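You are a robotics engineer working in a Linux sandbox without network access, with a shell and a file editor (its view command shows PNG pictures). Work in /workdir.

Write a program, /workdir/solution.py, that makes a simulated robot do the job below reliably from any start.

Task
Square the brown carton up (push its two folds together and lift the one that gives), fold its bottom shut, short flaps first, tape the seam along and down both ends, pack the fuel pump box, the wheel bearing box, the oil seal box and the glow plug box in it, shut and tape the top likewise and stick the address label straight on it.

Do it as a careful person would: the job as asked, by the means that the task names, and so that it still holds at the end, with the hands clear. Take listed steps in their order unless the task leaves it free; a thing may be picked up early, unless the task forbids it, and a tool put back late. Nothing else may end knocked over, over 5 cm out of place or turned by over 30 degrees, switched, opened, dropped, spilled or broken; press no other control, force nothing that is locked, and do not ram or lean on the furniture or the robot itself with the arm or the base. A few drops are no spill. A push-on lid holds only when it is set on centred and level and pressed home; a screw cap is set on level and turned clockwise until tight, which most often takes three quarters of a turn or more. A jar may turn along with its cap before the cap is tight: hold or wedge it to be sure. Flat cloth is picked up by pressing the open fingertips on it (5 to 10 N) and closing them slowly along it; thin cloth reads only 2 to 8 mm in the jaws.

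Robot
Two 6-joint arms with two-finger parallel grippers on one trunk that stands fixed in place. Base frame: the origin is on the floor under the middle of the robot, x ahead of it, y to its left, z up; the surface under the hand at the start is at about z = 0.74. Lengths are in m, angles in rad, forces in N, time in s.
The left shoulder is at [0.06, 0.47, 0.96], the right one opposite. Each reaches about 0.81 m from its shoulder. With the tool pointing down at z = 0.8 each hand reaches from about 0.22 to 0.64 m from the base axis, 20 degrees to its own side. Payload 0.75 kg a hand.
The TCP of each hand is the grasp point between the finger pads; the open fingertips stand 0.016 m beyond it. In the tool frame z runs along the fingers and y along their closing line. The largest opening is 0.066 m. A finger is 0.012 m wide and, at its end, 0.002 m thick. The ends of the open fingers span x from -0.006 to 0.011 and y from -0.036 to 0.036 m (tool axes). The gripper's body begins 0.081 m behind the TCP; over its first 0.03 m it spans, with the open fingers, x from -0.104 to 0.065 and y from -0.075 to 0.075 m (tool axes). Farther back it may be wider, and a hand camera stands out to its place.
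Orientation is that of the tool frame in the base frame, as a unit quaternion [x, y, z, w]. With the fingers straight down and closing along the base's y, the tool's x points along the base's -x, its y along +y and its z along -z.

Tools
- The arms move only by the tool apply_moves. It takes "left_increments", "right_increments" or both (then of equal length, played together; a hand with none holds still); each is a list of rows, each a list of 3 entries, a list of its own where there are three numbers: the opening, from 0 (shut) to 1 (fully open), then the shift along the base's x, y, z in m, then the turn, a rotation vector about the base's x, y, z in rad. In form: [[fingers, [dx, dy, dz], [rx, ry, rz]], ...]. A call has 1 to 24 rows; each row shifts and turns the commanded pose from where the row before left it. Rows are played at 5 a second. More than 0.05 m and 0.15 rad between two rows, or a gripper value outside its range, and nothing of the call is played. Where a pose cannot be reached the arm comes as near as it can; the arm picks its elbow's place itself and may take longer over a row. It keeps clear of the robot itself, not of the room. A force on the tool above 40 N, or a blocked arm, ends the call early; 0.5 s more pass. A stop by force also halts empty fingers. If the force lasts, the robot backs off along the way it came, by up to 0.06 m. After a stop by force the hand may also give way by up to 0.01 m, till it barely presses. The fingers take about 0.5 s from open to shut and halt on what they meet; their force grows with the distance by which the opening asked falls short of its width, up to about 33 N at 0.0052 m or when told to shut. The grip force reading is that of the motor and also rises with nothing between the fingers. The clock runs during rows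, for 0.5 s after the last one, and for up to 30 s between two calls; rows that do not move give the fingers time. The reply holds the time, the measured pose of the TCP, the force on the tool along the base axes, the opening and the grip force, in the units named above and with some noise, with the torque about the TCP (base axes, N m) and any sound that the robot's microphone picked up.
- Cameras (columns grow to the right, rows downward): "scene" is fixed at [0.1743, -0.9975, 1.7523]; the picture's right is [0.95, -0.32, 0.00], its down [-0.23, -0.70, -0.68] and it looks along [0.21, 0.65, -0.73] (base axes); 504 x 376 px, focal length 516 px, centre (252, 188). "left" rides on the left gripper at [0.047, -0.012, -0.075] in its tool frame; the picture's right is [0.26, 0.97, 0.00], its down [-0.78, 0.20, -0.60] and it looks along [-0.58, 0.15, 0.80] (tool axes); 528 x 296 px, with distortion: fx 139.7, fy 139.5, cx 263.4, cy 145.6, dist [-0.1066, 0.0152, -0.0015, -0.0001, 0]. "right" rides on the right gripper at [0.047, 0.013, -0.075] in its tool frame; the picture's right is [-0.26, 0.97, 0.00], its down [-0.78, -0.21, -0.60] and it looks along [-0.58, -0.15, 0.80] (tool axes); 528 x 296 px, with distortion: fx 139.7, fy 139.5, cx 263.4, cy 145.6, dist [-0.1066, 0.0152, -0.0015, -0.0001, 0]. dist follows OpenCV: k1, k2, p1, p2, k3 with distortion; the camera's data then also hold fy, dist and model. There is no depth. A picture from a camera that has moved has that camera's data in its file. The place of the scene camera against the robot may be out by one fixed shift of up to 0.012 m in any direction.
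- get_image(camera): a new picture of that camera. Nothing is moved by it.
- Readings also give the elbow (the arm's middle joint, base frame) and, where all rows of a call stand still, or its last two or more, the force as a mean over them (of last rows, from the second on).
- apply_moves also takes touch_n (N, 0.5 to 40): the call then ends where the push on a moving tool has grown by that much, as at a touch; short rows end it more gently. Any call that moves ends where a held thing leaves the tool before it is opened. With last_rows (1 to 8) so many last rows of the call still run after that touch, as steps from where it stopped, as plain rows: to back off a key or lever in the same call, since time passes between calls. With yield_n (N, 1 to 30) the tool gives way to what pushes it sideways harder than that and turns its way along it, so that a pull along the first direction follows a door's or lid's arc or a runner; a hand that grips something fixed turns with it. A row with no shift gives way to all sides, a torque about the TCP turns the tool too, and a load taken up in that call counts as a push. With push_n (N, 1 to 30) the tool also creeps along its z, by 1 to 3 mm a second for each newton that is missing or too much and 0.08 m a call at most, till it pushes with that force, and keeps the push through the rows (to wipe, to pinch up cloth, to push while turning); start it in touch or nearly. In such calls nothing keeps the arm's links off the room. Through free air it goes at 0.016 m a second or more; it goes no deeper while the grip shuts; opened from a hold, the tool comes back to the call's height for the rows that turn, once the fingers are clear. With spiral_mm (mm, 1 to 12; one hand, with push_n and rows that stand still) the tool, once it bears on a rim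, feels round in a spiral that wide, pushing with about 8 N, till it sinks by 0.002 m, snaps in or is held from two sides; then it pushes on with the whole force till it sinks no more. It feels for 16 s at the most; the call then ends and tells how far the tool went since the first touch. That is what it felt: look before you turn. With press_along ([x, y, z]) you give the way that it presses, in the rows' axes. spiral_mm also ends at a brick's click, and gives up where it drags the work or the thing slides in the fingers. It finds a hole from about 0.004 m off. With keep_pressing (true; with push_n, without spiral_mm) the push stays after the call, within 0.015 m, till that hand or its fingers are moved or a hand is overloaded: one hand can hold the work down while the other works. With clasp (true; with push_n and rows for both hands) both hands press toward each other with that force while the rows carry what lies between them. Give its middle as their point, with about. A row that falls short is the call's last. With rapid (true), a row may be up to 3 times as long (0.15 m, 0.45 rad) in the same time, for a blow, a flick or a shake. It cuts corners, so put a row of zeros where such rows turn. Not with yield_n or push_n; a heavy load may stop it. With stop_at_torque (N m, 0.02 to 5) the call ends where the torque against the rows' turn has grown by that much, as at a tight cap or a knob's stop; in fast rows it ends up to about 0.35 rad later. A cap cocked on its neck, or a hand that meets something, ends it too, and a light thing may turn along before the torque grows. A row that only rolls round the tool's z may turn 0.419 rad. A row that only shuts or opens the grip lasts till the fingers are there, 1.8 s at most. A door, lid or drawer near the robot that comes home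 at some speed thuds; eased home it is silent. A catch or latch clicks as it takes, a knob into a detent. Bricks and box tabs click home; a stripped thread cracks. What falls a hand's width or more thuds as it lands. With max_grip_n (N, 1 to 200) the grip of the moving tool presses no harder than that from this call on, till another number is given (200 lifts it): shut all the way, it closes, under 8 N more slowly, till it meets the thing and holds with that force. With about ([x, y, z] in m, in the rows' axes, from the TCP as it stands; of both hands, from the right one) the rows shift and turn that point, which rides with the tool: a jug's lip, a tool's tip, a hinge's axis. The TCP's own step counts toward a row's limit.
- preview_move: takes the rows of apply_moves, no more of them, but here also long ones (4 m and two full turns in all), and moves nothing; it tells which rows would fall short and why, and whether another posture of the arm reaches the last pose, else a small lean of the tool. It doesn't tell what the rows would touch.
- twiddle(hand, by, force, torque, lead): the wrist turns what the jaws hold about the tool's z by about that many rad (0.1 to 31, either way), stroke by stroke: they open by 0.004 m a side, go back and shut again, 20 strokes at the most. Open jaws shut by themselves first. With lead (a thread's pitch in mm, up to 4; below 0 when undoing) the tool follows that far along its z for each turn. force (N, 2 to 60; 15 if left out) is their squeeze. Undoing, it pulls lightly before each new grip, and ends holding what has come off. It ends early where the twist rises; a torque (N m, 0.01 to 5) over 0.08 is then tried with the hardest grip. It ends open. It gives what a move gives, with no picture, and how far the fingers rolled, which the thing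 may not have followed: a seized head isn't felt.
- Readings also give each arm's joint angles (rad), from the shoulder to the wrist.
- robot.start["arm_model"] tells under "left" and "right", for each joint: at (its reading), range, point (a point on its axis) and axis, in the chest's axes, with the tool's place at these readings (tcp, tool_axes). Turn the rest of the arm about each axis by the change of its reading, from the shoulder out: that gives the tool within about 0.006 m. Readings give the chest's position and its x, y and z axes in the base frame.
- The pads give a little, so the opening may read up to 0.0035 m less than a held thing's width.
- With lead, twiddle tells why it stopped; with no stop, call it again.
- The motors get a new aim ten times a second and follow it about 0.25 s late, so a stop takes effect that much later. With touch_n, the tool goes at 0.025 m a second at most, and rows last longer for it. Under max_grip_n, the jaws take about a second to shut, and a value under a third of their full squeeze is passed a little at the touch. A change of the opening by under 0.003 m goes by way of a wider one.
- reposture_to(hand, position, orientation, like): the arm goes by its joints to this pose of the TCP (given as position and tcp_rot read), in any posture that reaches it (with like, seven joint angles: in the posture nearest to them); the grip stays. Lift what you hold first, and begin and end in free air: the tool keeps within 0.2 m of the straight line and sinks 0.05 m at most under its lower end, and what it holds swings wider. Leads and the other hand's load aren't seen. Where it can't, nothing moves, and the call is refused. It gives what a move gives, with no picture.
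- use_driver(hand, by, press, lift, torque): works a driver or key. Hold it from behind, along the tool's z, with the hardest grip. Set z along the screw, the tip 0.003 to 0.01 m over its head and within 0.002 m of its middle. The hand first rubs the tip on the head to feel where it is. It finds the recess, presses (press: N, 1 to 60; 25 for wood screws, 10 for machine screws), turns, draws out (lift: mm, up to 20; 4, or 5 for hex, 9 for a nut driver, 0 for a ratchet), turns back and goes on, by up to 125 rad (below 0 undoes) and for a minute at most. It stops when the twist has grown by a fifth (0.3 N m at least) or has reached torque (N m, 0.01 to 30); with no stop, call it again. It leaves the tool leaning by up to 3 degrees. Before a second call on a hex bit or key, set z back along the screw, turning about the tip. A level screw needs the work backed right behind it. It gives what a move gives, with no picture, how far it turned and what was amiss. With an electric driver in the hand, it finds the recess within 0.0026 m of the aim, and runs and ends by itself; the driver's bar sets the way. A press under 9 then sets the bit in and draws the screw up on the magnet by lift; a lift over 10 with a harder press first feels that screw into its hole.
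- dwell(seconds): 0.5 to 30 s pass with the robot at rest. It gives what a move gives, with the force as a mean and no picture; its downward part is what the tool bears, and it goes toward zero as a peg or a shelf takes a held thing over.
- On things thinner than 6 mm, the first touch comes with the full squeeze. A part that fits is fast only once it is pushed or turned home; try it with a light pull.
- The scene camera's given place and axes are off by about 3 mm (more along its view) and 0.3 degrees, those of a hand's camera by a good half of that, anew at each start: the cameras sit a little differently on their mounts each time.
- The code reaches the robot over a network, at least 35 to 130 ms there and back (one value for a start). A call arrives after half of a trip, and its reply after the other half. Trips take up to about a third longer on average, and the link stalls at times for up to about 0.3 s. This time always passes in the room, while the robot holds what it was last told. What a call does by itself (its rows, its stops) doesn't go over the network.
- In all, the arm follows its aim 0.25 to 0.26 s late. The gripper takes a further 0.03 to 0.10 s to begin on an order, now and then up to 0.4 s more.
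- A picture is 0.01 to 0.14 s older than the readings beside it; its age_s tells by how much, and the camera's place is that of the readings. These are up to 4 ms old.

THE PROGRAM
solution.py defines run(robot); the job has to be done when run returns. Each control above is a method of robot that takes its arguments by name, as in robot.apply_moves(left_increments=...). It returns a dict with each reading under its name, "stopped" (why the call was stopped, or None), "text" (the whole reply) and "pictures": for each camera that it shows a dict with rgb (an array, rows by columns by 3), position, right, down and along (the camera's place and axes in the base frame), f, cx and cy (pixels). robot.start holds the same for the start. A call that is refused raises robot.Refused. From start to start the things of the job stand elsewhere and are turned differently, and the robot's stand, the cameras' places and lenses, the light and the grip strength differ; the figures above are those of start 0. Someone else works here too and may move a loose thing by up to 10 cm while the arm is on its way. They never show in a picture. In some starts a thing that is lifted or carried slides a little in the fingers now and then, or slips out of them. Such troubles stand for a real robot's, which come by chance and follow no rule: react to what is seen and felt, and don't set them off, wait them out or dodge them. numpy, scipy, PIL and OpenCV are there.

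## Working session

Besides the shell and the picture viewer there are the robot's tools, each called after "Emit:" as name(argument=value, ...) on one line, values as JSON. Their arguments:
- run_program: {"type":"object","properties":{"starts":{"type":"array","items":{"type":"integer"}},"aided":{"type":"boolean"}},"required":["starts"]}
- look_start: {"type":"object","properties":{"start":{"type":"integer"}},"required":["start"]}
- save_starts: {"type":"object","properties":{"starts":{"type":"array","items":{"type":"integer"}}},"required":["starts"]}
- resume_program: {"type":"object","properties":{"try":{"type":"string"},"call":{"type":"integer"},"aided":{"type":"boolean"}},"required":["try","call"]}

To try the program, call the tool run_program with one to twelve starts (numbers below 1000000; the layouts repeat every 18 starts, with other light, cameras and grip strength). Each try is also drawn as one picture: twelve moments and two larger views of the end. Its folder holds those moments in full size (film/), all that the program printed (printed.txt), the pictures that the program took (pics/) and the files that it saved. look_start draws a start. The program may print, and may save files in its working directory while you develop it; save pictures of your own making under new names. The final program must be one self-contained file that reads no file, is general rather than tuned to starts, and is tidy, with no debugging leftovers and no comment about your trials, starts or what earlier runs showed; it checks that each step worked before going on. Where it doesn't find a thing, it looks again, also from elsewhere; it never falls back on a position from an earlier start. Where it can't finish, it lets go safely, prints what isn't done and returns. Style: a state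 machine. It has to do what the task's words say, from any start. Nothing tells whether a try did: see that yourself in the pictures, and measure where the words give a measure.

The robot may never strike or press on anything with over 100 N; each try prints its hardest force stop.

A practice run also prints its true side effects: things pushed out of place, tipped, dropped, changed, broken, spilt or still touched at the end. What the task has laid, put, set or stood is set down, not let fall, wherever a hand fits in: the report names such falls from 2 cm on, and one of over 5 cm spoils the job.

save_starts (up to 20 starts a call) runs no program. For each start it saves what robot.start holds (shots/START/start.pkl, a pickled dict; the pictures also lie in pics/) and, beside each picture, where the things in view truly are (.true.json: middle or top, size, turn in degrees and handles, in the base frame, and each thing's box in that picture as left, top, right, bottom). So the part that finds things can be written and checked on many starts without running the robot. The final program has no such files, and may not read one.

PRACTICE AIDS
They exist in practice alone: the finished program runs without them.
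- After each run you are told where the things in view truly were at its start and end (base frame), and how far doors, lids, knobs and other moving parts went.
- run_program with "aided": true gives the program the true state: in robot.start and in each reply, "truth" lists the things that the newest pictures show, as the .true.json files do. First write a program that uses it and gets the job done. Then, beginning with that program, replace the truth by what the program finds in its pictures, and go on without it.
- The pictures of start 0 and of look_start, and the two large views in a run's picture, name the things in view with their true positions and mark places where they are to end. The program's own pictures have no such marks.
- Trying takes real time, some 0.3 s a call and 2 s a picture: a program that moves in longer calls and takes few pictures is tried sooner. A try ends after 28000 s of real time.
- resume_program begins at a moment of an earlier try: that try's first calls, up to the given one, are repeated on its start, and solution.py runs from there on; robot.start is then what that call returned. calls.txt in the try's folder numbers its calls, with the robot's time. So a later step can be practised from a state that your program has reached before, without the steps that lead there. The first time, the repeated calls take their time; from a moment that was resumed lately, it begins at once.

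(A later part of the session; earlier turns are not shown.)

```bash
cd /workdir; cat src/50_motion.py
```

```text
# ---------------------------------------------------------------- moving

STIFFNESS = vec(115, 240, 240, 75, 150, 30)          # N m / rad
FRICTION = rad(vec(0.27, 0.62, 0.45, 0.22, 0.25, 0.25))
UNBORNE = (4.9, 4.0, 3.0)                            # weight that sags elbow, wrist and tool
STAND = (pose((-0.11, 0, 0.6)), vec(0.56, 1.4, 0.47))


class Arm:
    """One arm, in true coordinates: its readings corrected by the calibration."""

    def __init__(self, rig, side):
        self.rig, self.side = rig, side
        self.offsets = Unknown(np.zeros(6), rad(vec(1.2, 0.6, 0.6, 2.5, 1.8, 1.8)))
        self.trend, self.trim, self.friction = np.zeros(6), np.zeros(6), FRICTION
        self.grip = 1.0
        self.cargo = np.zeros((0, 4))                # balls that cover what is held, tool axes
        self.loads = {}                              # name: (force on the hand, point in tool axes)

    def read(self, reply):
        self.read_q = np.delete(reply[self.side + "_joint angles"], 2)
        self.width = reply[self.side + "_gripper_width"]
        self.force, self.torque = (np.array(reply[self.side + name]) for name in ("_contact_force", "_torque"))

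    def rest(self):
        """Takes the place where the arm is as its aim."""
        self.aim_q, self.command = self.q, forward(self.side, self.read_q)
        self.loads.pop("press", None)

    @property
    def q(self):
        return self.read_q + self.offsets.x

    @property
    def frame(self):
        return forward(self.side, self.q)

    @property
    def aim(self):
        return forward(self.side, self.aim_q)

    def lag(self, direction):
        """How far the hand stays behind its aim."""
        return (place(self.aim) - place(self.frame)) @ direction

    def astray(self):
        shift, swing = difference(self.frame, self.aim)
        return norm(shift) > 0.025 or norm(swing) > 0.12

    def take(self, points, radius):
        """Notes that the hand now carries something that balls round these points cover."""
        self.cargo = np.column_stack([apply(inv(self.frame), points), np.full(len(points), radius)])

    def release(self, opening):
        self.cargo, self.loads = self.cargo[:0], {}
        self.fingers(opening)

    def balls(self, q, width=None):
        held = np.column_stack([apply(forward(self.side, q), self.cargo[:, :3]), self.cargo[:, 3]])
        return np.vstack([body(self.side, q, self.width if width is None else width), held])

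    def order(self, q):
        """The command under which the soft joints come to rest at these angles."""
        self.trend = np.clip(self.trend + (q - self.aim_q) / rad(0.25), -1, 1)
        self.aim_q = q
        tool, points, lines = chain(self.side, q)
        forces = [(-Z * weight, point, joints)
                  for weight, point, joints in zip(UNBORNE, (points[2], points[3], place(tool)), (2, 3, 6))]
        forces += [(force, apply(tool, point), 6) for force, point in self.loads.values()]
        torque = sum((lines * np.cross(point - points, force)).sum(1) * (np.arange(6) < joints)
                     for force, point, joints in forces)
        return forward(self.side, q - self.offsets.x - torque / STIFFNESS + self.friction * self.trend + self.trim)

    def move(self, *frames, speed=0.1):
        self.rig.move({self: frames}, speed)

    def shift(self, shift, speed=0.1):
        self.move(shifted(self.aim, shift), speed=speed)

    def fingers(self, opening):
        self.grip = opening
        self.rig.play({self: [self.aim_q] * 2})

    def settle(self, along=None, tolerance=0.0012):
        """Trims the command till the arm is where it is meant to be, or so along one free direction."""
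        for _ in range(4):
            shift, swing = difference(self.frame, self.aim)
            if along is not None:
                shift, swing = along * (shift @ along), np.zeros(3)
            if norm(shift) < tolerance and norm(swing) < 0.015:
                return
            _, points, lines = chain(self.side, self.q)
            rates = np.vstack([np.cross(lines, place(self.frame) - points).T, lines.T * 0.1])
            error = np.linalg.solve(rates.T @ rates + 1e-4 * np.eye(6), rates.T @ np.r_[shift, swing * 0.1])
            error = np.clip(0.85 * error, -0.02, 0.02)
            self.trend = np.where(error * self.trend < -rad(0.12), -self.trend * 0.6, self.trend)
            friction = np.clip(self.friction + 0.4 * error * self.trend, 0.5 * FRICTION, 1.6 * FRICTION)
            self.trim += error - (friction - self.friction) * self.trend
            self.friction = friction
            self.rig.play({self: [self.aim_q]})

    def feel(self, direction, limit, force=4.0, step=0.003):
        """Steps on till something pushes back; tells whether it did."""
        self.shift(direction * step)
        free, lag = min(-self.force @ direction, 3.0), self.lag(direction)
        for _ in range(int(limit / step)):
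            if -self.force @ direction > free + force or self.lag(direction) > lag + 0.012:
                return True
            self.shift(direction * step)
        return False

    def touch(self, direction, limit, what, force=4.0):
        if not self.feel(direction, limit, force):
            raise Trouble(f"the {self.side} hand did not meet {what}")

    def press(self, force, point=None, aim=None):
        """From now on the hand pushes with this force where it is aimed, with its fingertips or another point."""
        self.rig.send({self: self.pressing(force, point, aim)})

    def pressing(self, force, point=None, aim=None):
        """The commands that build up a push."""
        before, tips = self.loads.get("press", (np.zeros(3), Z * FINGERTIP))
        goal = self.aim_q if aim is None else posture_near(self.side, aim, self.aim_q)
        frames = []
        for push, q in list(zip(np.linspace(before, -force, 4), np.linspace(self.aim_q, goal, 4)))[1:]:
            self.loads["press"] = (push, tips if point is None else point)
            frames.append(self.order(q))
        return frames

    def let_up(self, shift):
        """Ends a push and moves away."""
        if "press" in self.loads:
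            self.press(np.zeros(3))
            del self.loads["press"]
        self.shift(shift)

    def check_down(self, what):
        """Checks that a push has brought the hand as low as it was aimed."""
        log('   down?',self.side,what,mm(place(self.frame)-place(self.aim))) #DEV
        if self.lag(-Z) > 0.014:
            raise Trouble(f"{what} does not go down")

    def back_off(self):
        """Draws the hand back from wherever a step has left it. It keeps hold only of what it carries."""
        self.rest()
        if not len(self.cargo) or self.width < 0.0006:
            self.release(min(self.width / OPENING + 0.25, 1.0))
        back = Z * 0.03 if len(self.cargo) else -self.aim[:3, 2] * 0.03 + Z * 0.01
        for shift in (back, back, Z * 0.04):
            with suppress(Trouble):
                self.shift(shift, speed=0.06)
        self.reposture(self.aim_q)

    def posture_for(self, frames, wrist=0):
        """The best posture in which to begin straight moves through the frames, and its merit.

        wrist: the side to which the wrist has to bend, if that matters; a load keeps it on its side."""
        wrist = wrist or self.aim_q[4] * len(self.cargo)

        def merit(q):
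            flip = q[4] * self.aim_q[4] < 0
            room = leeway_along(self.side, q, frames[1:]) if q[4] * wrist >= 0 else -1
            return room if room < 0.03 else 1 + min(room, 0.3) - 0.01 * np.abs(q - self.aim_q).sum() - 0.05 * flip

        return max(((q, merit(q)) for q in postures(self.side, frames[0])), key=lambda c: c[1], default=(None, -1))

    def gap_to_stand(self, frame):
        """As the robot reckons it, from its own readings."""
        balls = body(self.side, posture_near(self.side, frame, self.aim_q) - self.offsets.x, self.grip * OPENING)
        return (distance_to([STAND])(balls[:, :3]) - balls[:, 3]).min()

    def choose(self, plans):
        """Of several lists of frames, the one that the arm reaches best with room round its hand."""
        gaps = self.surroundings()

        def merit(frames):
            q, merit = self.posture_for(frames)
            if merit < 1:
                return merit - 9
            gap = min(gaps(posture_near(self.side, frame, q))[0][:BULK].min() for frame in frames)
            return merit + 20 * min(gap, 0.02)

        return max(plans, key=merit)

    def ease(self, thing, width):
        """A function that rates, up to 1, how well the hand can come down to a frame at a thing."""
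        gaps = self.surroundings(thing)

        def rating(frame):
            found = [postures(self.side, step)[:1] for step in (frame, raised(frame, 0.07))]
            free = min(leeway(q[0]) if q and q[0][4] > 0 else 0.0 for q in found) / 0.3
            if free < 0.2:
                return 0.0
            gap = gaps(found[0][0], width)[0]
            return min(free, gap[:BULK].min() / 0.025, gap[BULK:].min() / 0.008, 1.0)

        return rating

    def travel(self, *frames, wrist=0):
        """Goes round all obstacles to the first frame, ready to pass through the others."""
        goal, merit = self.posture_for(frames, wrist)
        if merit < 0.03:
            raise Trouble(f"the {self.side} arm does not reach {place(frames[0]).round(2)}")
        self.trim, self.friction = np.zeros(6), FRICTION
        pace = 0.6 if len(self.cargo) else 1.0
        for q in self.route(self.aim_q, goal):
            shift = norm(place(forward(self.side, q)) - place(self.aim))
            count = int(max(shift / 0.035, np.abs(q - self.aim_q).max() / 0.11) / pace) + 2
            line = np.linspace(self.aim_q, q, count)
            while len(line) > 1:
                bent = np.abs(line[:, 4]) > 0.13                 # a straight wrist is passed by the joints
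                if bent[0] and bent[1]:
                    count = np.cumprod(bent).sum()
                    self.rig.play({self: line[1:count]})
                else:
                    count = min(np.cumprod(~bent[1:]).sum() + 2, 10, len(line))
                    self.reposture(line[count - 1])
                line = line[count - 1:]

    def reposture(self, q):
        self.command = self.order(q)
        self.rig.call([self], self.rig.robot.reposture_to, hand=self.side, position=place(self.command).tolist(),
                      orientation=Rotation.from_matrix(axes(self.command)).as_quat().tolist(),
                      like=np.insert(q - self.offsets.x, 2, 0).tolist())

    def surroundings(self, *ignored):
        """A function that gives, for a posture, the gap round each ball of the arm."""
        distance = distance_to([STAND] + self.rig.obstacles(*ignored))
        other = self.rig.left if self is self.rig.right else self.rig.right
        theirs = other.balls(other.q)

        def gaps(q, width=None):
            places, radii = np.hsplit(self.balls(q, width), [3])
            arm = (norm(places[:, None] - theirs[:, :3], axis=2) - theirs[:, 3]).min(1) - 0.01
            return np.min([distance(places), arm, places[:, 2] - BENCH], 0) - radii[:, 0], places

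        return gaps

    def route(self, start, goal, margin=0.035):
        """Postures between which straight moves of the joints keep clear of everything."""
        gaps = self.surroundings()
        ends = [gaps(start), gaps(goal)]

        def clear(q):
            gap, places = gaps(q)
            needed = np.min([np.minimum(g.min() + 0.2 * norm(places - p, axis=1), g + 0.02) for g, p in ends], 0)
            return (gap > np.minimum(needed, margin) - 0.004).all()

        def joined(a, b):
            line = np.linspace(a, b, int((np.abs(b - a) * vec(50, 50, 40, 15, 20, 12)).max()) + 3)
            return all(clear(q) for q in line[np.argsort(np.arange(len(line)) % 6, kind="stable")])

        def length(*path):
            return norm(np.diff(path, axis=0) * vec(3, 3, 2, 1, 1, 0.6), axis=1).sum()

        if joined(start, goal):
            return [goal]
        random, pools = np.random.default_rng(0), ([start], [goal])
        for spread in (0.15, 0.25, 0.35, 0.5, 0.7, 0.9):
            for pool, a, b in zip(pools, (start, goal), (goal, start)):
                for _ in range(40):
                    q = a + (b - a) * random.random() ** 2 * 0.7
                    q += (random.normal(size=6) * vec(0.7, 0.7, 0.7, 1, 1, 1) - vec(0, 0.6, 0.3, 0, 0, 0)) * spread
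                    if leeway(q) > 0.13 and q[4] * a[4] > 0 and joined(a, q):
                        pool.append(q)
            pairs = sorted(((a, b) for a in pools[0] for b in pools[1]), key=lambda p: length(start, *p, goal))
            for a, b in pairs[:100] + pairs[100::len(pairs) // 150 + 1]:
                if joined(a, b):
                    return [q for q in (a, b) if q is not start and q is not goal] + [goal]
        if margin > 0.02:
            return self.route(start, goal, margin - 0.01)
        raise Trouble(f"no free way for the {self.side} arm")


class Rig:
    """The robot: two arms and three cameras."""

    def __init__(self, robot, obstacles):
        self.robot, self.obstacles = robot, obstacles
        self.left, self.right = self.arms = Arm(self, "left"), Arm(self, "right")
        self.mounts = {"scene": Unknown(np.zeros(6), vec(0.007, 0.007, 0.008, 0.005, 0.005, 0.005)),
                       "left": Unknown(np.zeros(6), vec(0.0012, 0.0012, 0.002, 0.003, 0.003, 0.003)),
                       "right": Unknown(np.zeros(6), vec(0.0012, 0.0012, 0.002, 0.003, 0.003, 0.003))}
        self.gains = {camera: np.ones(3) for camera in self.mounts}
        self.sounds = [] #DEV
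        self.read(robot.start)
        for arm in self.arms:
            arm.rest()

    def read(self, reply):
        for arm in self.arms:
            arm.read(reply)
        self.sounds += re.findall(r"\w+", " ".join(re.findall(r"heard: (.*)", reply["text"]))) #DEV

    def shot(self, camera, picture=None):
        picture = picture or self.robot.get_image(camera=camera)["pictures"][camera]
        balls = np.vstack([body(arm.side, arm.q, arm.width) for arm in self.arms])
        return Shot(picture, self.mounts[camera], self.gains[camera], balls, getattr(self, camera, None))

    def move(self, paths, speed=0.1):
        """Straight moves through frames; the hands pass their frames in step."""
        joints = {arm: [arm.aim_q] for arm in paths}
        for frames in zip(*paths.values()):
            lasts = [forward(arm.side, joints[arm][-1]) for arm in paths]
            count = max(len(between(a, b, speed / 5, min(speed, 0.12))) for a, b in zip(lasts, frames))
            for arm, last, frame in zip(paths, lasts, frames):
                shift, swing = difference(last, frame)
                for share in np.arange(1, count + 1) / count:
                    step = pose(place(last) + shift * share, spin(swing * share) @ axes(last))
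                    q = posture_near(arm.side, step, joints[arm][-1])
                    if q is None or (q < LIMITS[0]).any() or (q > LIMITS[1]).any():
                        raise Trouble(f"the {arm.side} arm does not reach {place(step).round(2)}")
                    joints[arm].append(q)
        self.play({arm: line[1:] for arm, line in joints.items()})

    def play(self, joints):
        self.send({arm: [arm.order(q) for q in line] for arm, line in joints.items()})

    def send(self, commands):
        rows = {arm.side + "_increments": [] for arm in commands}
        for frames in zip(*commands.values()):
            steps = [difference(arm.command, frame) for arm, frame in zip(commands, frames)]
            count = int(max(max(norm(shift) / 0.049, norm(swing) / 0.148) for shift, swing in steps)) + 1
            for arm, frame, (shift, swing), line in zip(commands, frames, steps, rows.values()):
                line += [[float(arm.grip), (shift / count).tolist(), (swing / count).tolist()]] * count
                arm.command = frame
        for start in range(0, len(line), 24):
            self.call(commands, self.robot.apply_moves, **{name: line[start:start + 24] for name, line in rows.items()})

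    def call(self, arms, control, **arguments):
        """Gives the robot an order that moves some arms, and checks that it was carried out in full."""
        try:
            reply = control(**arguments)
            self.read(reply)
            short = "out of reach" in reply["text"] and any(arm.astray() for arm in arms)
            fault = reply["stopped"] or short and "out of reach"
        except self.robot.Refused as refusal:
            fault = f"refused: {refusal}"
        if fault:
            for arm in arms:
                arm.rest()
            raise Trouble(f"a move was cut short ({fault})")
```

```bash
cd /workdir; cat src/60_job.py src/61_square.py src/62_fold.py
```

```text
# ---------------------------------------------------------------- the job

def tip_at(point, tool):
    """The frame that has the middle of the fingertips at a point."""
    return pose(point - tool[:, 2] * FINGERTIP, tool)


def lower_tip_at(point, tool, opening):
    """The frame that has the lower one of the open fingertips at a point."""
    return tip_at(point + tool[:, 1] * np.sign(tool[2, 1]) * opening * OPENING / 2, tool)


def raised(frame, height):
    return shifted(frame, Z * height)


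def carton_axes(turn, rise):
    """The carton's axes with its length along an azimuth and its UPPER flaps raised out of the level."""
    return yawed(turn) @ spin(X * rad(90 - rise))


def into_flap(carton, slant):
    """Tool axes for a pinch on an UPPER long flap, from the carton's axes."""
    along, across, up = carton.T
    return facing(pointing(-up * np.cos(rad(slant)) - along * np.sin(rad(slant)), across), -along)


SURVEY = {"right": [((0.38, -0.50, 0.98), (0, 0, 0)), ((0.44, -0.42, 0.93), (-40, 15, 0))],
          "left": [((0.38, 0.16, 0.98), (0, 0, 0)), ((0.30, 0.22, 0.92), (-20, 30, 0)),
                   ((0.38, 0.02, 0.94), (-60, 40, 0)), ((0.36, 0.0, 1.0), (-70, 45, -90)),
                   ((0.40, 0.08, 0.92), (-90, 0, 0))],
          "right again": [((0.40, -0.22, 1.02), (0, 0, 0)), ((0.38, -0.04, 0.93), (30, 10, 0)),
                          ((0.34, -0.14, 0.94), (60, 45, 0)), ((0.42, -0.28, 0.98), (150, 15, 0)),
                          ((0.30, -0.32, 0.94), (20, 35, 0))]}
LOOKOUTS = {"left": np.array([(0.38, 0.22, 0.97), (0.36, 0.03, 1.0), (0.52, 0.2, 1.0)]),
            "right": np.array([(0.36, -0.48, 0.98), (0.52, -0.4, 1.02), (0.4, -0.2, 1.04)])}
HANDOVER = vec(0.36, 0.0)              # where both hands reach the bench
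HOOK = vec(0.012, -0.1258, 0)          # where, on the flat carton, a finger first meets its rim
SHOWN = pose((0.31, -0.2, 1.07), into_flap(carton_axes(-135, 50), 25))
COURSE = 150                           # the azimuth of the carton's length while it is worked on
ROLLER = 0.012                         # the radius of the tape gun's roller
BRIM = BENCH + 2 * HINGES[NEAR]        # nothing in the carton may stand higher
PACKING = 10                           # the hand's tilt toward the end of the carton that it fills
CREASING = 3                           # seconds for which a flap is held bent
VISITS = {"survey": 2, "pack": 40, "take_gun": 12, "recover": 10}        # how often a state may come up; else 6
RESUME = {"stand_up": "fold_short", "shut": "fold_long", "take_gun": "fold_long", "tape": "check_tape",
          "put_gun_back": "check_tape", "lay_label": "take_label", "press_label": "check_label"}
UNSEEN = [(pose((0.5, 0, 0.77)), vec(0.7, 1.6, 0.1)), (pose((0.72, -0.2, 0.87)), vec(0.3, 0.8, 0.28))]


class Job:
    """The state machine. Each state is a method that does a step, checks it and names the next."""

    def __init__(self, robot):
        self.rig = Rig(robot, self.obstacles)
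        self.left, self.right = self.rig.arms
        self.flat, self.gun, self.leaflet = FlatCarton("brown carton"), Gun("tape gun"), Leaflet("leaflet")
        self.feeder, self.boxes = Feeder("address label"), [Box(name) for name in BOXES]
        self.things = [self.flat, self.gun, self.leaflet, self.feeder, *self.boxes]
        self.carton, self.upright, self.in_hand, self.packed, self.seams = None, False, set(), [], 0
        self.visits, self.failed = Counter(), None

    def standing(self, *ignored):
        """Everything that stands about and is not in a hand."""
        things = [thing for thing in self.things if thing.found] + [self.carton] * bool(self.carton)
        return [thing for thing in things if thing not in self.in_hand and thing not in ignored]

    def obstacles(self, *ignored):
        return [block for thing in self.standing(*ignored) for block in thing.blocks()] or UNSEEN

    def park(self, arm):
        """Takes an arm aside, to where it least hides the middle of the bench from the scene camera."""
        def hiding(frame):
            q, merit = arm.posture_for([frame])
            balls = body(arm.side, q, OPENING) if merit > 1 else np.array([[*self.eye, 1.0]])
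            lines = np.linspace(self.eye, np.column_stack([patch(0.3, 0.5, (0.42, -0.1)), np.full(16, 0.82)]), 40)
            return (norm(lines[:, :, None] - balls[:, :3], axis=3) < balls[:, 3] + 0.02).any((0, 2)).sum()

        side = -SIDES[arm.side]
        places = [(0.36, 0.27, 1.03), (0.33, 0.45, 1.03), (0.3, 0.62, 1.03), (0.45, 0.35, 1.08)]
        frames = [pose((x, y * side, z), leaning(azimuth(vec(x, y * side, 0) - SHOULDERS[arm.side]), 10))
                  for x, y, z in places]
        if min(norm(place(frame) - place(arm.aim)) for frame in frames) > 0.01:
            arm.travel(min(frames, key=hiding))

    def look(self, *cameras):
        return [self.rig.shot(camera) for camera in cameras]

    def room(self, *ignored):
        """A function that gives for points how far they are from the things on the bench."""
        return distance_to(self.obstacles(*ignored))

    def find_again(self, thing, *cameras):
        """Looks where a thing is now, from elsewhere too if need be; tells how far it is from where it was."""
        before, shots = thing.x.copy(), self.look(*cameras)
        if not locate(thing, shots, self.standing(thing), before, 0.13):
            self.search(thing)
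            return np.inf
        thing.x[2] = before[2] + wrap(thing.x[2] - before[2], thing.symmetry)
        return norm(thing.x[:2] - before[:2])

    def still_there(self, thing, *cameras):
        """Looks at a thing till two looks agree; tells whether it has stayed near where it was."""
        before = thing.x.copy()
        for _ in range(6):
            change = self.find_again(thing, *cameras)
            if change < 0.002 or change == np.inf:
                break
        return change < 0.002 and norm(thing.x[:2] - before[:2]) < 0.012 and abs(thing.x[2] - before[2]) < 12

    def roam(self):
        """Pictures from all over the bench, by the hands that are free and at last by the scene camera."""
        for arm in (arm for arm in self.rig.arms if not arm.loads and not len(arm.cargo)):
            for where in LOOKOUTS[arm.side]:
                with suppress(Trouble):
                    arm.travel(pose(where, leaning(azimuth(where - SHOULDERS[arm.side]), 10)))
                    yield self.rig.shot(arm.side)
            self.park(arm)
        yield self.rig.shot("scene")

    def search(self, thing):
        for _ in range(2):
            if locate(thing, list(self.roam()), self.standing(thing)):
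                thing.found = True
                return
        raise Trouble(f"the {thing.name} is not in sight")

    def drag(self, arm, thing, grip, goal):
        """Slides a thing over the bench with the fingertips pressed on its top."""
        arm.travel(raised(thing.frame() @ grip, 0.1), thing.frame() @ grip, goal @ grip)
        if not self.still_there(thing, arm.side, "scene"):
            return
        arm.move(raised(thing.frame() @ grip, 0.01))
        arm.settle()
        arm.touch(-Z, 0.025, f"the {thing.name}")
        arm.press(-Z * 4 + unit(place(goal) - place(thing.frame()) + Z * 1e-9) * FLAT * 3)
        arm.move(raised(goal @ grip, place(arm.aim)[2] - place(goal @ grip)[2]), speed=0.05)
        arm.let_up(Z * 0.12)
        thing.put(goal)
        self.find_again(thing, arm.side, "scene")

    def follow(self, shots, shift=0.008, turn=2.5, corner=0.0, flaps=0.0):
        """Lays the carton's model on new pictures; the numbers tell how far it may be out."""
        carton, trials = self.carton, []
        free = (vec(1, 0.3, 0.8), vec(0.4, 1, 0.4)) if carton.hanging else (FLAT, Z)
        spread = np.r_[free[0] * shift, free[1] * turn, corner, np.broadcast_to(flaps, 4), np.zeros(4)]
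        plays, others = [shot.play for shot in shots if shot.side], self.standing(carton)
        carton.put(carton.frame())
        before = carton.x.copy()
        for doubt, reaches in ((1, (14, 8)), (3, (30, 14, 8))):
            carton.x = before.copy()
            carton.believe(spread * doubt)
            fit([carton], shots, [carton], reaches, others)
            quality = fit([carton], shots, [carton, *plays], (), others).quality()
            trials.append((quality - 0.015 * doubt, quality, carton.x.copy()))
            if quality > 0.385:
                break
        _, carton.quality, carton.x = max(trials, key=first)
        if len(trials) > 1: log('   wide',['%.2f'%t[1] for t in trials]) #DEV

    def survey(self):
        rig, start = self.rig, self.rig.robot.start["pictures"]
        self.eye = np.array(start["scene"]["position"])
        shots = [rig.shot("scene", start["scene"])]
        for name, views in SURVEY.items():
            arm = getattr(self, name.split()[0])
            arm.reposture(arm.aim_q)
            for where, how in views:
                arm.travel(pose(where, leaning(*how)))
                shots.append(rig.shot(arm.side))
            if name != "right":
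                self.park(arm)
        shots.append(rig.shot("scene"))
        calibrate(rig, self.things, shots)
        self.edge = bench_edge([shots[0], shots[-1]])
        for arm in rig.arms:
            arm.aim_q = arm.q
        for thing in self.things:
            if not thing.found:
                self.search(thing)
        self.left_end = max(thing.x[1] for thing in self.things)
        return "lay_out"

    # -------- squaring the carton up

    def lay_out(self):
        """Drags the flat carton, if need be, to where the right hand has room at its near rim."""
        flat, arm, room = self.flat, self.right, self.room(self.flat)
        rim = level(border(*flat.parts[0][1][:2], count=25), 0.004)

        def after(change):
            return pose(place(flat.frame()) + vec(*change[:2], 0), yawed(flat.x[2] + change[2]))

        def cost(change):
            frame = after(change)
            cramped = (2 * max(max(0.325, self.edge + 0.025) - apply(frame, HOOK)[0], 0)
                       + max(norm((apply(frame, (-0.135, -0.06, 0)) - SHOULDERS["left"]) * FLAT) - 0.72, 0))
            crowded = max(0.006 - room(apply(frame, rim)).min(), 0) if any(change) else 0
            return norm(change[:2]) + 0.002 * abs(change[2]) + 0.05 * any(change) + 8 * cramped + 80 * crowded

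        for _ in range(4):
            change = min(product(np.arange(-12, 25) * 0.005, np.arange(-4, 5) * 0.01, np.arange(-4, 5) * 3), key=cost)
            if not any(change):
                break
            arm.grip = 1.0
            self.drag(arm, flat, tip_at(Z * 0.0125, leaning(90, 0)), after(change))
        return "take_flap"

    def take_flap(self):
        """The left hand holds the flat carton down; the right one works a finger under its upper long flap."""
        flat, left, right = self.flat, self.left, self.right

        def hook(*where):
            """The lower fingertip at a place by the rim, the hand as flat as the robot's stand allows."""
            frames = [lower_tip_at(apply(flat.frame(), HOOK + where), into_flap(carton_axes(flat.x[2], rise), 25), 0.45)
                      for rise in range(40, 66, 2)]
            return next((frame for frame in frames if right.gap_to_stand(frame) > 0.002), frames[-1])

        def tip():
            return min((apply(inv(flat.frame()) @ right.frame, (0, k * right.width / 2, FINGERTIP)) - HOOK
                        for k in (1, -1)), key=lambda point: point[2])

        def hold(x, y, toward, tilt):
            frame = tip_at(apply(flat.frame(), (x, y, 0.008)), leaning(toward, tilt))
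            return [raised(frame, 0.1), raised(frame, -0.01)]

        above, below = left.choose([hold(x, y, toward, tilt) for x, y in product((-0.075, -0.135), (0, -0.06))
                                    for toward, tilt in product((-45, -65, -85), (25, 35, 45, 55))])
        left.grip, right.grip = 1.0, 0.45
        left.travel(above, below)
        right.travel(raised(hook(0, -0.009, 0), 0.09), hook(0, -0.009, 0), hook(0.06, 0.02, 0.01), wrist=-1)
        if not self.still_there(flat, "left", "right", "scene"):
            return "lay_out"
        self.rig.move({left: [raised(below, 0.022)], right: [raised(hook(0, -0.009, 0), 0.01)]})
        left.touch(-Z, 0.03, "the flat carton")
        left.press(-Z * 10)
        right.settle()
        right.touch(-Z, 0.025, "the bench")
        floor = tip()[2]
        right.move(raised(hook(0, -0.009, 0), floor + 0.001))
        right.touch(flat.frame()[:3, 1], 0.035, "the carton's rim", force=3)
        rim = tip()[1]
        right.move(hook(0, rim + 0.008, floor + 0.007), speed=0.02)
        right.settle(Z)
        right.move(hook(-0.012, rim + 0.016, floor + 0.007), hook(0.062, rim + 0.028, floor + 0.008), speed=0.03)
        right.grip = 0.0
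        right.move(hook(0.062, rim + 0.012, floor + 0.014), speed=0.04)
        right.fingers(0.0)
        if right.width < 0.0008:
            raise Trouble("the right hand missed the flap")
        left.let_up(Z * 0.12)
        self.park(left)
        return "lift"

    def lift(self):
        right = self.right
        along, grip = self.flat.frame()[:3, 0], place(right.aim)
        rise = deg(np.arccos(abs(right.aim[2, 1])))
        flat = turned(self.flat.frame(), spin(along * rad(8 - rise)), grip)
        right.take(apply(flat, level(patch(0.367, 0.25, count=6), 0.005)), 0.03)
        self.flat.found = False
        right.move(shifted(right.aim, vec(0.005, 0, 0.04)),
                   shifted(turned(right.aim, spin(along * rad(rise - 26)), grip), vec(0.005, 0, 0.15)), speed=0.07)
        if not 0.0008 < right.width < 0.0048:
            raise Trouble("the right hand does not hold one flap alone")
        right.travel(SHOWN)
        self.carton = Carton(right.frame @ pose(axes=into_flap(np.eye(3), 25).T) @ pose((0.006, 0, 0.003)), 6)
        self.carton.flaps[UPPER, RIGHT] = -8.5
        return "square_up"

    def square_up(self):
        """With a long wall's flap in each hand, pushes the folds together till the carton stays square."""
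        carton, left, right = self.carton, self.left, self.right

        def pinch(back, aside=0.0):
            tool = into_flap(axes(carton.frame()) @ spin(X * rad(10)), -35)
            return pose(carton.flap_point(LEFT, FLAP, 0.055) - tool[:, 2] * back + carton.frame()[:3, 1] * aside, tool)

        left.grip, shots = 0.38, self.look("right", "scene")
        views = [pinch(0.09, -0.07), pinch(0.07, 0.06), pinch(0.06)]
        left.travel(*views, pinch(0))
        for view in views:
            left.move(view)
            shots += self.look("left")
        self.follow(shots, shift=0.007, turn=6, corner=0.8, flaps=vec(0, 0, 2.5, 0))
        left.move(pinch(0.022))
        left.settle()
        left.move(pinch(-0.006), speed=0.04)
        left.fingers(0.0)
        if not 0.0008 < left.width < 0.0042:
            raise Trouble("the left hand did not get hold of the lower flap")
        start, frame, corner = {left: left.aim, right: right.aim}, axes(carton.frame()), carton.x[6]
        hold = inv(right.frame) @ carton.frame() @ carton.anchor()

        def shear(angles):
            shifts = [frame @ (heading(angle) - heading(corner)) * WIDTH for angle in angles]
            self.rig.move({left: [shifted(start[left], -shift * 0.3) for shift in shifts],
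                           right: [shifted(start[right], shift * 0.7) for shift in shifts]}, speed=0.07)

        shear(np.linspace(corner, 142, 18)[1:])
        self.rig.robot.dwell(seconds=CREASING)
        shear(np.linspace(142, 92, 8)[1:])
        left.fingers(0.35)
        self.rig.move({left: [shifted(left.aim, -left.aim[:3, 2] * 0.03)], right: [shifted(right.aim, -frame[:, 2] * 0.03)]})
        carton.base, carton.x[:7] = right.frame @ hold, (0, 0, 0, 0, 0, 0, 89)
        self.follow(self.look("left", "right", "scene"), shift=0.006, turn=3, corner=5, flaps=vec(2, 0, 4, 0))
        self.park(left)
        return "stand_up"

    def workplace(self):
        """The middle of the carton while it is worked on: on the bench, with room round it and for the gun."""
        room = self.room(self.carton)
        walls = level(border(LENGTH, WIDTH, count=8), BENCH + 0.02) @ yawed(COURSE).T
        roll = heading(COURSE) * -0.2 + Z * (BENCH + 0.14)

        def cost(middle):
            return (norm(middle - vec(0.39, -0.2, 0)) + 6 * max(max(self.edge + 0.115, 0.362) - middle[0], 0)
                    + 3 * max(0.06 - room(walls + middle).min(), 0) + 4 * max(0.075 - room([roll + middle])[0], 0))

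        return min(level(patch(0.1, 0.1, (0.385, -0.21), 20), 0), key=cost)

    def stand_up(self):
        """Stands the carton on its top flaps."""
        carton, arm = self.carton, self.right
        goal = pose(self.workplace() + Z * (BENCH + HINGES[LEFT] + FLAP), yawed(COURSE + (90 - carton.x[6]) * 0.5))
        for height in (0.09, 0.018):
            hold = inv(arm.frame) @ carton.frame()
            arm.move(raised(goal, height) @ inv(hold))
            carton.put(arm.frame @ hold)
            self.follow(self.look("right", "left", "scene"), shift=0.006, turn=3, corner=2, flaps=vec(0, 0, 3, 0))
        arm.move(raised(goal, 0.004) @ inv(inv(arm.frame) @ carton.frame()), speed=0.04)
        arm.touch(-Z, 0.025, "the bench", force=3)
        arm.release(0.45)
        arm.shift(-arm.aim[:3, 2] * 0.07)
        carton.hanging = False
        carton.put(goal)
        self.follow(self.look("right", "left", "scene"), corner=2, flaps=vec(0, 0, 3, 0))
        return "fold_short"

    # -------- folding the flaps

    def rake(self, wall, along, *rest):
        """Folds a flap with the sloping back of a finger, which presses the carton down as well.

        rest: the fingertip's way on from there, as distance inward, height and the hand's tilt."""
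        carton, arm, out = self.carton, self.right, self.carton.walls()[2][wall]
        angles = rad(np.linspace(min(carton.flaps[UPPER, wall], 53), 53, 5))
        way = [(FLAP * np.sin(a) - 0.018, FLAP * np.cos(a) - 0.016, 30) for a in angles]
        way = [np.add(way[0], (-0.004, 0.05, 0)), np.add(way[0], (-0.004, 0.012, 0)), *way, *rest]
        frames = arm.choose([[tip_at(carton.near(wall, inward, height, along), leaning(azimuth(out), tilt, roll))
                              @ pose(X * -0.015) for inward, height, tilt in way] for roll in (90, -90)])
        arm.grip = 0.0
        arm.travel(*frames)
        arm.move(frames[1])
        arm.settle()
        return frames[2:]

    def fold_short(self):
        for wall in (FAR, NEAR):
            self.right.move(*self.rake(wall, 0, (0.053, 0.013, 30), (0.054, -0.002, 30), (0.046, -0.018, 30)), speed=0.05)
            self.right.settle(Z)
            self.right.check_down("a short flap")
            self.rig.robot.dwell(seconds=CREASING)
            self.right.shift(Z * 0.146 - self.carton.walls()[2][wall] * 0.008)
            self.carton.flaps[UPPER, wall] = 66
            self.follow(self.look("right", "scene"), corner=1.5, flaps=np.eye(4)[wall] * 7 + 1)
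        return "fold_long"

    def on_rim(self, *angles):
        """Frames in which the back of the left hand's lower finger lies on the LEFT flap's rim."""
        def frame(angle):
            tool = leaning(azimuth(self.carton.frame()[:3, 1]) + 25, np.interp(angle, (45, 90), (88, 63)), 90)
            tool = facing(tool, X)
            return pose(self.carton.flap_point(LEFT, FLAP, 0.076, angle), tool) @ pose(Y * 0.008 * np.sign(tool[2, 1]))

        return [frame(angle) for angle in angles]

    def fold_long(self):
        """The right hand holds both short flaps down from between them while the left one folds a long flap."""
        carton, left, right = self.carton, self.left, self.right
        course, across, _ = axes(carton.frame()).T
        aside = np.interp(carton.flaps[UPPER, RIGHT], (-25, -5), (0.2, 0.1))
        tool = facing(pointing(course * 0.49 - across * aside - Z, course), across)
        covered = carton.flaps[UPPER, LEFT] > 35             # then the short flaps are held down already
        hold = tip_at(carton.near(LEFT, 0.081, 0.06 if covered else -0.019, 0.0265), tool)
        arc = self.on_rim(*np.linspace(min(carton.flaps[UPPER, LEFT], 45), 45, 5), 60, 75, 88)
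        left.grip, right.grip = 0.0, 1.0
        right.travel(raised(hold, 0.13), hold)
        left.travel(raised(arc[0], 0.025), *arc)
        right.move(raised(hold, 0.045))
        right.settle()
        right.move(hold, speed=0.04)
        right.settle(Z)
        left.move(raised(arc[0], 0.006))
        left.settle()
        left.move(arc[0])
        left.press(across * 1.5 - Z * 7)
        left.move(*arc[1:5], speed=0.04)
        right.move(raised(hold, 0.02), shifted(hold, across * 0.02 + Z * 0.06), shifted(hold, across * 0.02 + Z * 0.14))
        left.press(-Z * 7)
        left.move(*arc[5:], speed=0.05)
        left.press(-Z * 12)
        left.check_down("the first long flap")
        carton.flaps[UPPER] = 90, 90, carton.flaps[UPPER, RIGHT], 90
        self.follow(self.look("right", "left", "scene"), corner=1.5, flaps=vec(2, 0, 2, 0))
        return "shut"

    def brace(self, aside, along=0.0):
        """The left hand presses the carton down from beside the seam."""
        left, (course, across, _) = self.left, axes(self.carton.frame()).T
        above = shifted(self.on_rim(88)[0], Z * 0.012 - across * aside + course * along)
        if "press" in left.loads:
            left.let_up(Z * 0.015)
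        else:
            left.grip = 0.0
            left.travel(raised(above, 0.03), raised(above, -0.03))
        left.move(above)
        left.touch(-Z, 0.035, "the carton")
        left.press(-Z * 14)

    def shut(self):
        """The right hand folds the other long flap; then a finger of the left one lies across the seam."""
        carton, left, right = self.carton, self.left, self.right
        pin = lower_tip_at(carton.near(LEFT, 0.06, CARD / 2, -0.025), axes(right.aim), right.grip)
        right.move(raised(pin, 0.012))
        right.press(-Z * 10, aim=pin)
        self.brace(0.034)
        right.let_up(Z * 0.12)
        way, arc = self.rake(RIGHT, 0.04, (0.051, 0.014, 20), (0.051, 0.002, 8)), self.on_rim(45, 60, 75, 90)
        right.move(way[0])
        right.press(-Z * 4)
        right.move(*way[1:], speed=0.05)
        right.press(-Z * 13)
        right.check_down("the second long flap")
        left.let_up(Z * 0.06)
        left.move(*arc[:2], speed=0.05)
        left.press(-Z * 5)
        left.move(*arc[2:], speed=0.05)
        left.press(-Z * 14)
        left.check_down("the seam")
        right.let_up(Z * 0.12)
        carton.flaps[UPPER] = 90
        self.follow(self.look("right", "left", "scene"), corner=1.5, flaps=2)
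        return "take_gun"
```

```bash
cd /workdir; cat src/63_tape.py src/64_turn.py
```

```text
    # -------- taping

    def take_gun(self):
        gun, arm = self.gun, self.right

        def grip(turn, slant):
            return pose(apply(gun.frame(), HeldGun.GRIP), leaning(gun.x[2] + turn, slant, 180))

        how = max(product((0, 5, -5, 10, -10), (42, 36, 30, 24)),
                  key=lambda how: min(arm.posture_for([raised(grip(*how), 0.12), grip(*how)], 1)[1], 1.18))
        arm.grip = 0.75
        arm.travel(raised(grip(*how), 0.1), grip(*how), wrist=1)
        if not self.still_there(gun, "right", "scene"):
            return "take_gun"
        arm.move(raised(grip(*how), 0.04))
        arm.settle()
        if not self.still_there(gun, "right", "scene"):
            return "take_gun"
        self.gun_place = grip(*how)
        arm.move(self.gun_place, speed=0.05)
        arm.settle()
        arm.fingers(0.0)
        if not 0.017 < arm.width < 0.026:
            raise Trouble("the right hand missed the tape gun's handle")
        self.in_hand.add(gun)
        self.held_gun = HeldGun(arm, how[1])
        arm.loads["gun"] = (-Z * 4.1, apply(self.held_gun.hold(), (0.02, 0, 0.029)))
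        arm.shift(Z * 0.12, speed=0.06)
        self.follow_gun(vec(0.004, 0.001, 0.004, 3, 12, 3))
        return "tape"

    def follow_gun(self, spread):
        gun, arm = self.held_gun, self.right
        if not 0.017 < arm.width < 0.026:
            raise Trouble("the tape gun has slipped out of the hand")
        gun.believe(spread)
        fit([gun], self.look("right", "left", "scene"), [gun], (16, 8), self.standing())
        spots = [gun.HANDLE - X * 0.04, gun.HANDLE, gun.ROLLER - X * 0.015, *circle(gun.ROLL, 0.028, 5)[:, 0]]
        arm.take(apply(gun.frame(), spots), 0.032)

    def roller_at(self, along, height, lean):
        """The right hand's frame for the roller's axis over the seam; lean: that of the handle toward NEAR."""
        course, across, _ = axes(self.carton.frame()).T
        nose = -Z * np.cos(rad(lean)) - course * np.sin(rad(lean))
        axis = place(self.carton.frame()) + course * along + Z * (TOP + height)
        gun = pose(axis, np.column_stack([nose, np.cross(across, nose), across])) @ pose(-Gun.ROLLER)
        return gun @ inv(self.held_gun.hold())

    def tape(self):
        """One strip: up the FAR wall, along the seam and down the NEAR wall."""
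        carton, left, right, roller = self.carton, self.left, self.right, self.roller_at
        course, across, _ = axes(carton.frame()).T
        wall, down, holding = LENGTH / 2 + CARD + ROLLER, -0.06, "press" in left.loads

        def along():
            return apply(inv(carton.frame()) @ self.held_gun.frame(), Gun.ROLLER)[0]

        def twist():
            return abs(right.torque @ across - free)

        def bear(direction):
            """Leans on a wall till the twist in the wrist shows that the roller presses hard enough."""
            for _ in range(9):
                if twist() > 0.83:
                    return
                right.shift(direction * 0.004)
            raise Trouble("the roller does not bear on the carton's wall")

        if not holding:
            self.brace(0.062, -0.03)
        right.travel(roller(-wall - 0.04, -0.04, -8), roller(-wall, ROLLER, -8), roller(0, ROLLER, 15),
                     roller(wall, ROLLER, 56), roller(wall, down, 56), roller(wall + 0.02, 0.06, 36))
        self.follow_gun(vec(0.002, 0.001, 0.002, 2, 4, 3))
        right.move(roller(-wall - 0.02, down, -8))
        right.settle()
        free, point = right.torque @ across, apply(self.held_gun.hold(), Gun.ROLLER)
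        right.move(roller(-wall, down, -8), speed=0.04)
        right.press(course * 5.5, point)
        bear(course)
        gunlog(self,'on wall') #DEV
        right.shift(Z * (-down - 0.012), speed=0.04)
        over = along() + 2 * ROLLER
        for _ in range(30):
            right.shift(Z * 0.002 if twist() > 0.72 else course * 0.005)
            if along() > over:
                break
        right.press(-Z * 11, aim=roller(along() + 0.005, ROLLER, -8))
        gunlog(self,'on top') #DEV
        right.move(roller(-0.04, ROLLER, 8), roller(0.015, ROLLER, 18), speed=0.05)
        gunlog(self,'half') #DEV
        if holding:
            self.brace(0.062, -0.03)
        right.move(roller(wall - ROLLER - 0.008, ROLLER, 24), speed=0.05)
        gunlog(self,'end') #DEV
        right.press(-Z * 7)
        right.move(roller(wall, ROLLER, 34), roller(wall + 0.012, 0.004, 56), speed=0.06)
        gunlog(self,'past') #DEV
        right.press(-course * 5.5, aim=roller(wall, -0.01, 56))
        bear(-course)
        gunlog(self,'near wall') #DEV
        right.shift(Z * (down + 0.01), speed=0.04)
        gunlog(self,'down') #DEV
        right.move(shifted(turned(right.aim, spin(across * rad(-22)), apply(right.aim, point)), course * -0.006))
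        gunlog(self,'cut') #DEV
        right.let_up(course * 0.03)
        right.move(roller(wall + 0.02, 0.06, 36), speed=0.06)
        left.let_up(Z * 0.03 - across * 0.03)
        self.park(left)
        return "put_gun_back"

    def put_gun_back(self):
        arm, grip = self.right, self.gun_place
        arm.travel(raised(grip, 0.1), grip)
        arm.move(raised(grip, 0.03))
        arm.settle()
        arm.move(raised(grip, 0.008), speed=0.05)
        arm.loads.clear()
        arm.move(grip, speed=0.03)
        arm.release(0.75)
        arm.shift(Z * 0.1)
        self.in_hand.remove(self.gun)
        self.find_again(self.gun, "right", "scene")
        return "check_tape"

    def check_tape(self):
        """Looks at both ends and the seam: tape is more colourful than the card beside it."""
        carton, arm, shots = self.carton, self.right, []
        arm.grip = 1.0
        for wall, inward, toward in ((FAR, -0.075, 180), (NEAR, -0.045, 180)):
            toward += azimuth(carton.walls()[2][wall])
            arm.travel(*arm.choose([[pose(carton.near(wall, inward + back, 0.05), leaning(toward, tilt))]
                                    for back, tilt in product((0, 0.015), (0, -10))]))
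            shots += self.look("right")
        carton.flaps[UPPER] = 90
        self.follow(shots + self.look("scene"), shift=0.01, turn=3, corner=1.5)
        end, frame = LENGTH / 2 + CARD, carton.frame()
        run = np.arange(-end - 0.048, end + 0.048, 0.005)
        below = np.maximum(np.abs(run) - end, 0)
        outward = np.where(below[:, None] > 0, np.outer(np.sign(run), frame[:3, 0]), Z)
        taped = np.zeros(len(run), bool)
        for shot in shots:
            lines = apply(frame, [np.column_stack([run.clip(-end, end), run * 0 + y, TOP - below])
                                  for y in (-0.012, 0.012, -0.04, 0.04)])
            colour, seen = shot.look_at(shot.hsv[..., 1].copy(), lines)
            seen &= ((place(shot.frame()) - lines) * outward).sum(2) > 0.02
            card = np.where(seen[2:], colour[2:], 1).min(0)
            taped |= (seen[:2] & (colour[:2] > card + 0.12)).any(0)
        log('   tape', ''.join('#' if t else '.' for t in taped)) #DEV
        parts = [taped[run < -end], taped[below == 0], taped[run > end]]
        if min(part.mean() for part in parts) < 0.8:
            return "take_gun"
        self.seams += 1
        return "take_label" if self.upright else "turn_over"

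    # -------- turning over

    def turn_over(self):
        """Clasps the carton between the fingertips of both hands and rolls it over onto its bottom."""
        carton, left, right = self.carton, self.left, self.right
        start, pivot = carton.frame(), Z * -0.03
        across, height = start[:3, 1], TOP
        goal = pose(self.workplace() + Z * (BENCH + height), yawed(COURSE))
        first, last = start @ pose(pivot), goal @ pose(-pivot)
        shares = np.r_[0, np.linspace(0, 1, 13), 1]
        lifts = np.r_[0, np.full(13, 0.105), -0.003]
        shift, swing = difference(first, last)
        spots = [pose(place(first) + shift * share + Z * lift, spin(swing * share) @ axes(first))
                 for share, lift in zip(shares, lifts)]

        def rolling(sense, camera):
            tools = [spin(Y * sense * rad(180 * share - 25)) @ spin(X * rad(20 - 40 * share)) @ pointing(-Y, X * camera)
                     for share in shares]
            return [spot @ tip_at(Y * (WIDTH / 2 + CARD), tool) for spot, tool in zip(spots, tools)]

        def pivoting(turn, tilt, roll):
            tool = leaning(azimuth(across) + turn, tilt, roll)
            return [tip_at(apply(spot, Y * -(WIDTH / 2 + CARD)), tool) for spot in spots]

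        ways = {right: right.choose([rolling(*how) for how in product((1, -1), (1, -1))]),
                left: left.choose([pivoting(*how) for how in product((15, 30, 45), (55, 70, 85), (0, 90, -90))])}
        inward = {left: across, right: -across}
        left.grip, right.grip = 0.0, 1.0
        for arm, way in ways.items():
            arm.travel(shifted(way[0], inward[arm] * -0.024), *way)
            arm.move(shifted(way[0], inward[arm] * -0.01))
            arm.settle()
        self.rig.move({arm: way[:1] for arm, way in ways.items()})
        self.rig.send({arm: arm.pressing(inward[arm] * 10) for arm in ways})
        show('clasped',left,right); truth('clasped') #DEV
        off = difference(left.aim, left.frame)[0] - difference(right.aim, right.frame)[0]
        off -= across * (off @ across)
        sense = np.sign(difference(*ways[right][1:3])[1] @ across)
        ways[left] = [shifted(frame, spin(across * sense * np.pi * share) @ off) for frame, share in zip(ways[left], shares)]
        for part, speed in ((slice(1, 2), 0.07), (slice(2, 8), 0.12), (slice(8, -1), 0.12), (slice(-1, None), 0.05)):
            self.rig.move({arm: way[part] for arm, way in ways.items()}, speed)
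            for arm in ways:
                arm.settle(Z, 0.003)
            show('moved',left,right); truth('moved') #DEV
        self.rig.send({arm: arm.pressing(np.zeros(3)) for arm in ways})
        self.rig.move({arm: [shifted(arm.aim, inward[arm] * -0.035 + Z * 0.01)] for arm in ways})
        carton.x[6:] = 180 - carton.x[6], *carton.flaps[LOWER, [LEFT, FAR, RIGHT, NEAR]], 90, 90, 90, 90
        carton.put(goal)
        self.upright = True
        for arm in ways:
            arm.let_up(inward[arm] * -0.01 + Z * 0.06)
        self.follow(self.look("right", "left", "scene"), shift=0.012, turn=4, corner=1.5, flaps=3)
        return "spread"

    def spread(self):
        """Pinches both long flaps and bends them outward at once, so that a hand fits in between them."""
        carton, left, right = self.carton, self.left, self.right
        course, across, _ = axes(carton.frame()).T
        bends = {left: (LEFT, -38), right: (RIGHT, -48)}

        def arc(arm, along, slant, side):
            (wall, bend), frames = bends[arm], []
            for angle in np.linspace(carton.flaps[UPPER, wall], bend, 7):
                rim, hinge = (carton.flap_point(wall, reach, along, angle) for reach in (FLAP, 0))
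                down = unit(hinge - rim)
                tool = facing(pointing(course * np.tan(rad(slant)) + down, np.cross(down, course)), course * side)
                frames.append(tip_at(rim + down * 0.028, tool))
            return [frames[0] @ pose(Z * -0.065), *frames]

        options = {left: product((0.045, 0.065), (-25, -32, -40, -50), [1]), right: product([0.01], (15, 25), (1, -1))}
        ways = {arm: arm.choose([arc(arm, *how) for how in options[arm]]) for arm in bends}
        for arm, way in ways.items():
            arm.grip = 0.45
            arm.travel(*way)
        before = carton.frame()
        self.follow(self.look("right", "left", "scene"), shift=0.004, turn=2, corner=1, flaps=2)
        ways = {arm: [carton.frame() @ inv(before) @ frame for frame in way] for arm, way in ways.items()}
        for arm, way in ways.items():
            arm.move(way[1] @ pose(Z * -0.045))
            arm.settle()
            arm.move(way[1], speed=0.05)
            arm.grip = 0.0
        self.rig.play({arm: [arm.aim_q] * 4 for arm in ways})
        show('astride',left,right); truth('astride','left','right') #DEV
        if not all(0.0008 < arm.width < 0.0048 for arm in ways):
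            raise Trouble("a hand missed its flap")
        self.rig.move({arm: way[2:] for arm, way in ways.items()}, speed=0.05)
        self.rig.robot.dwell(seconds=CREASING)
        show('bent',left,right); truth('bent','left','right','scene') #DEV
        self.rig.move({arm: way[-2:3:-1] for arm, way in ways.items()}, speed=0.05)
        left.grip = right.grip = 0.3
        self.rig.play({arm: [arm.aim_q] * 2 for arm in ways})
        self.rig.move({arm: [shifted(arm.aim, arm.aim[:3, 2] * -0.06)] for arm in ways})
        for wall, bend in bends.values():
            carton.flaps[UPPER, wall] = bend / 2
        self.follow(self.look("right", "left", "scene"), corner=1, flaps=vec(5, 1, 5, 1))
        return "pack"
```

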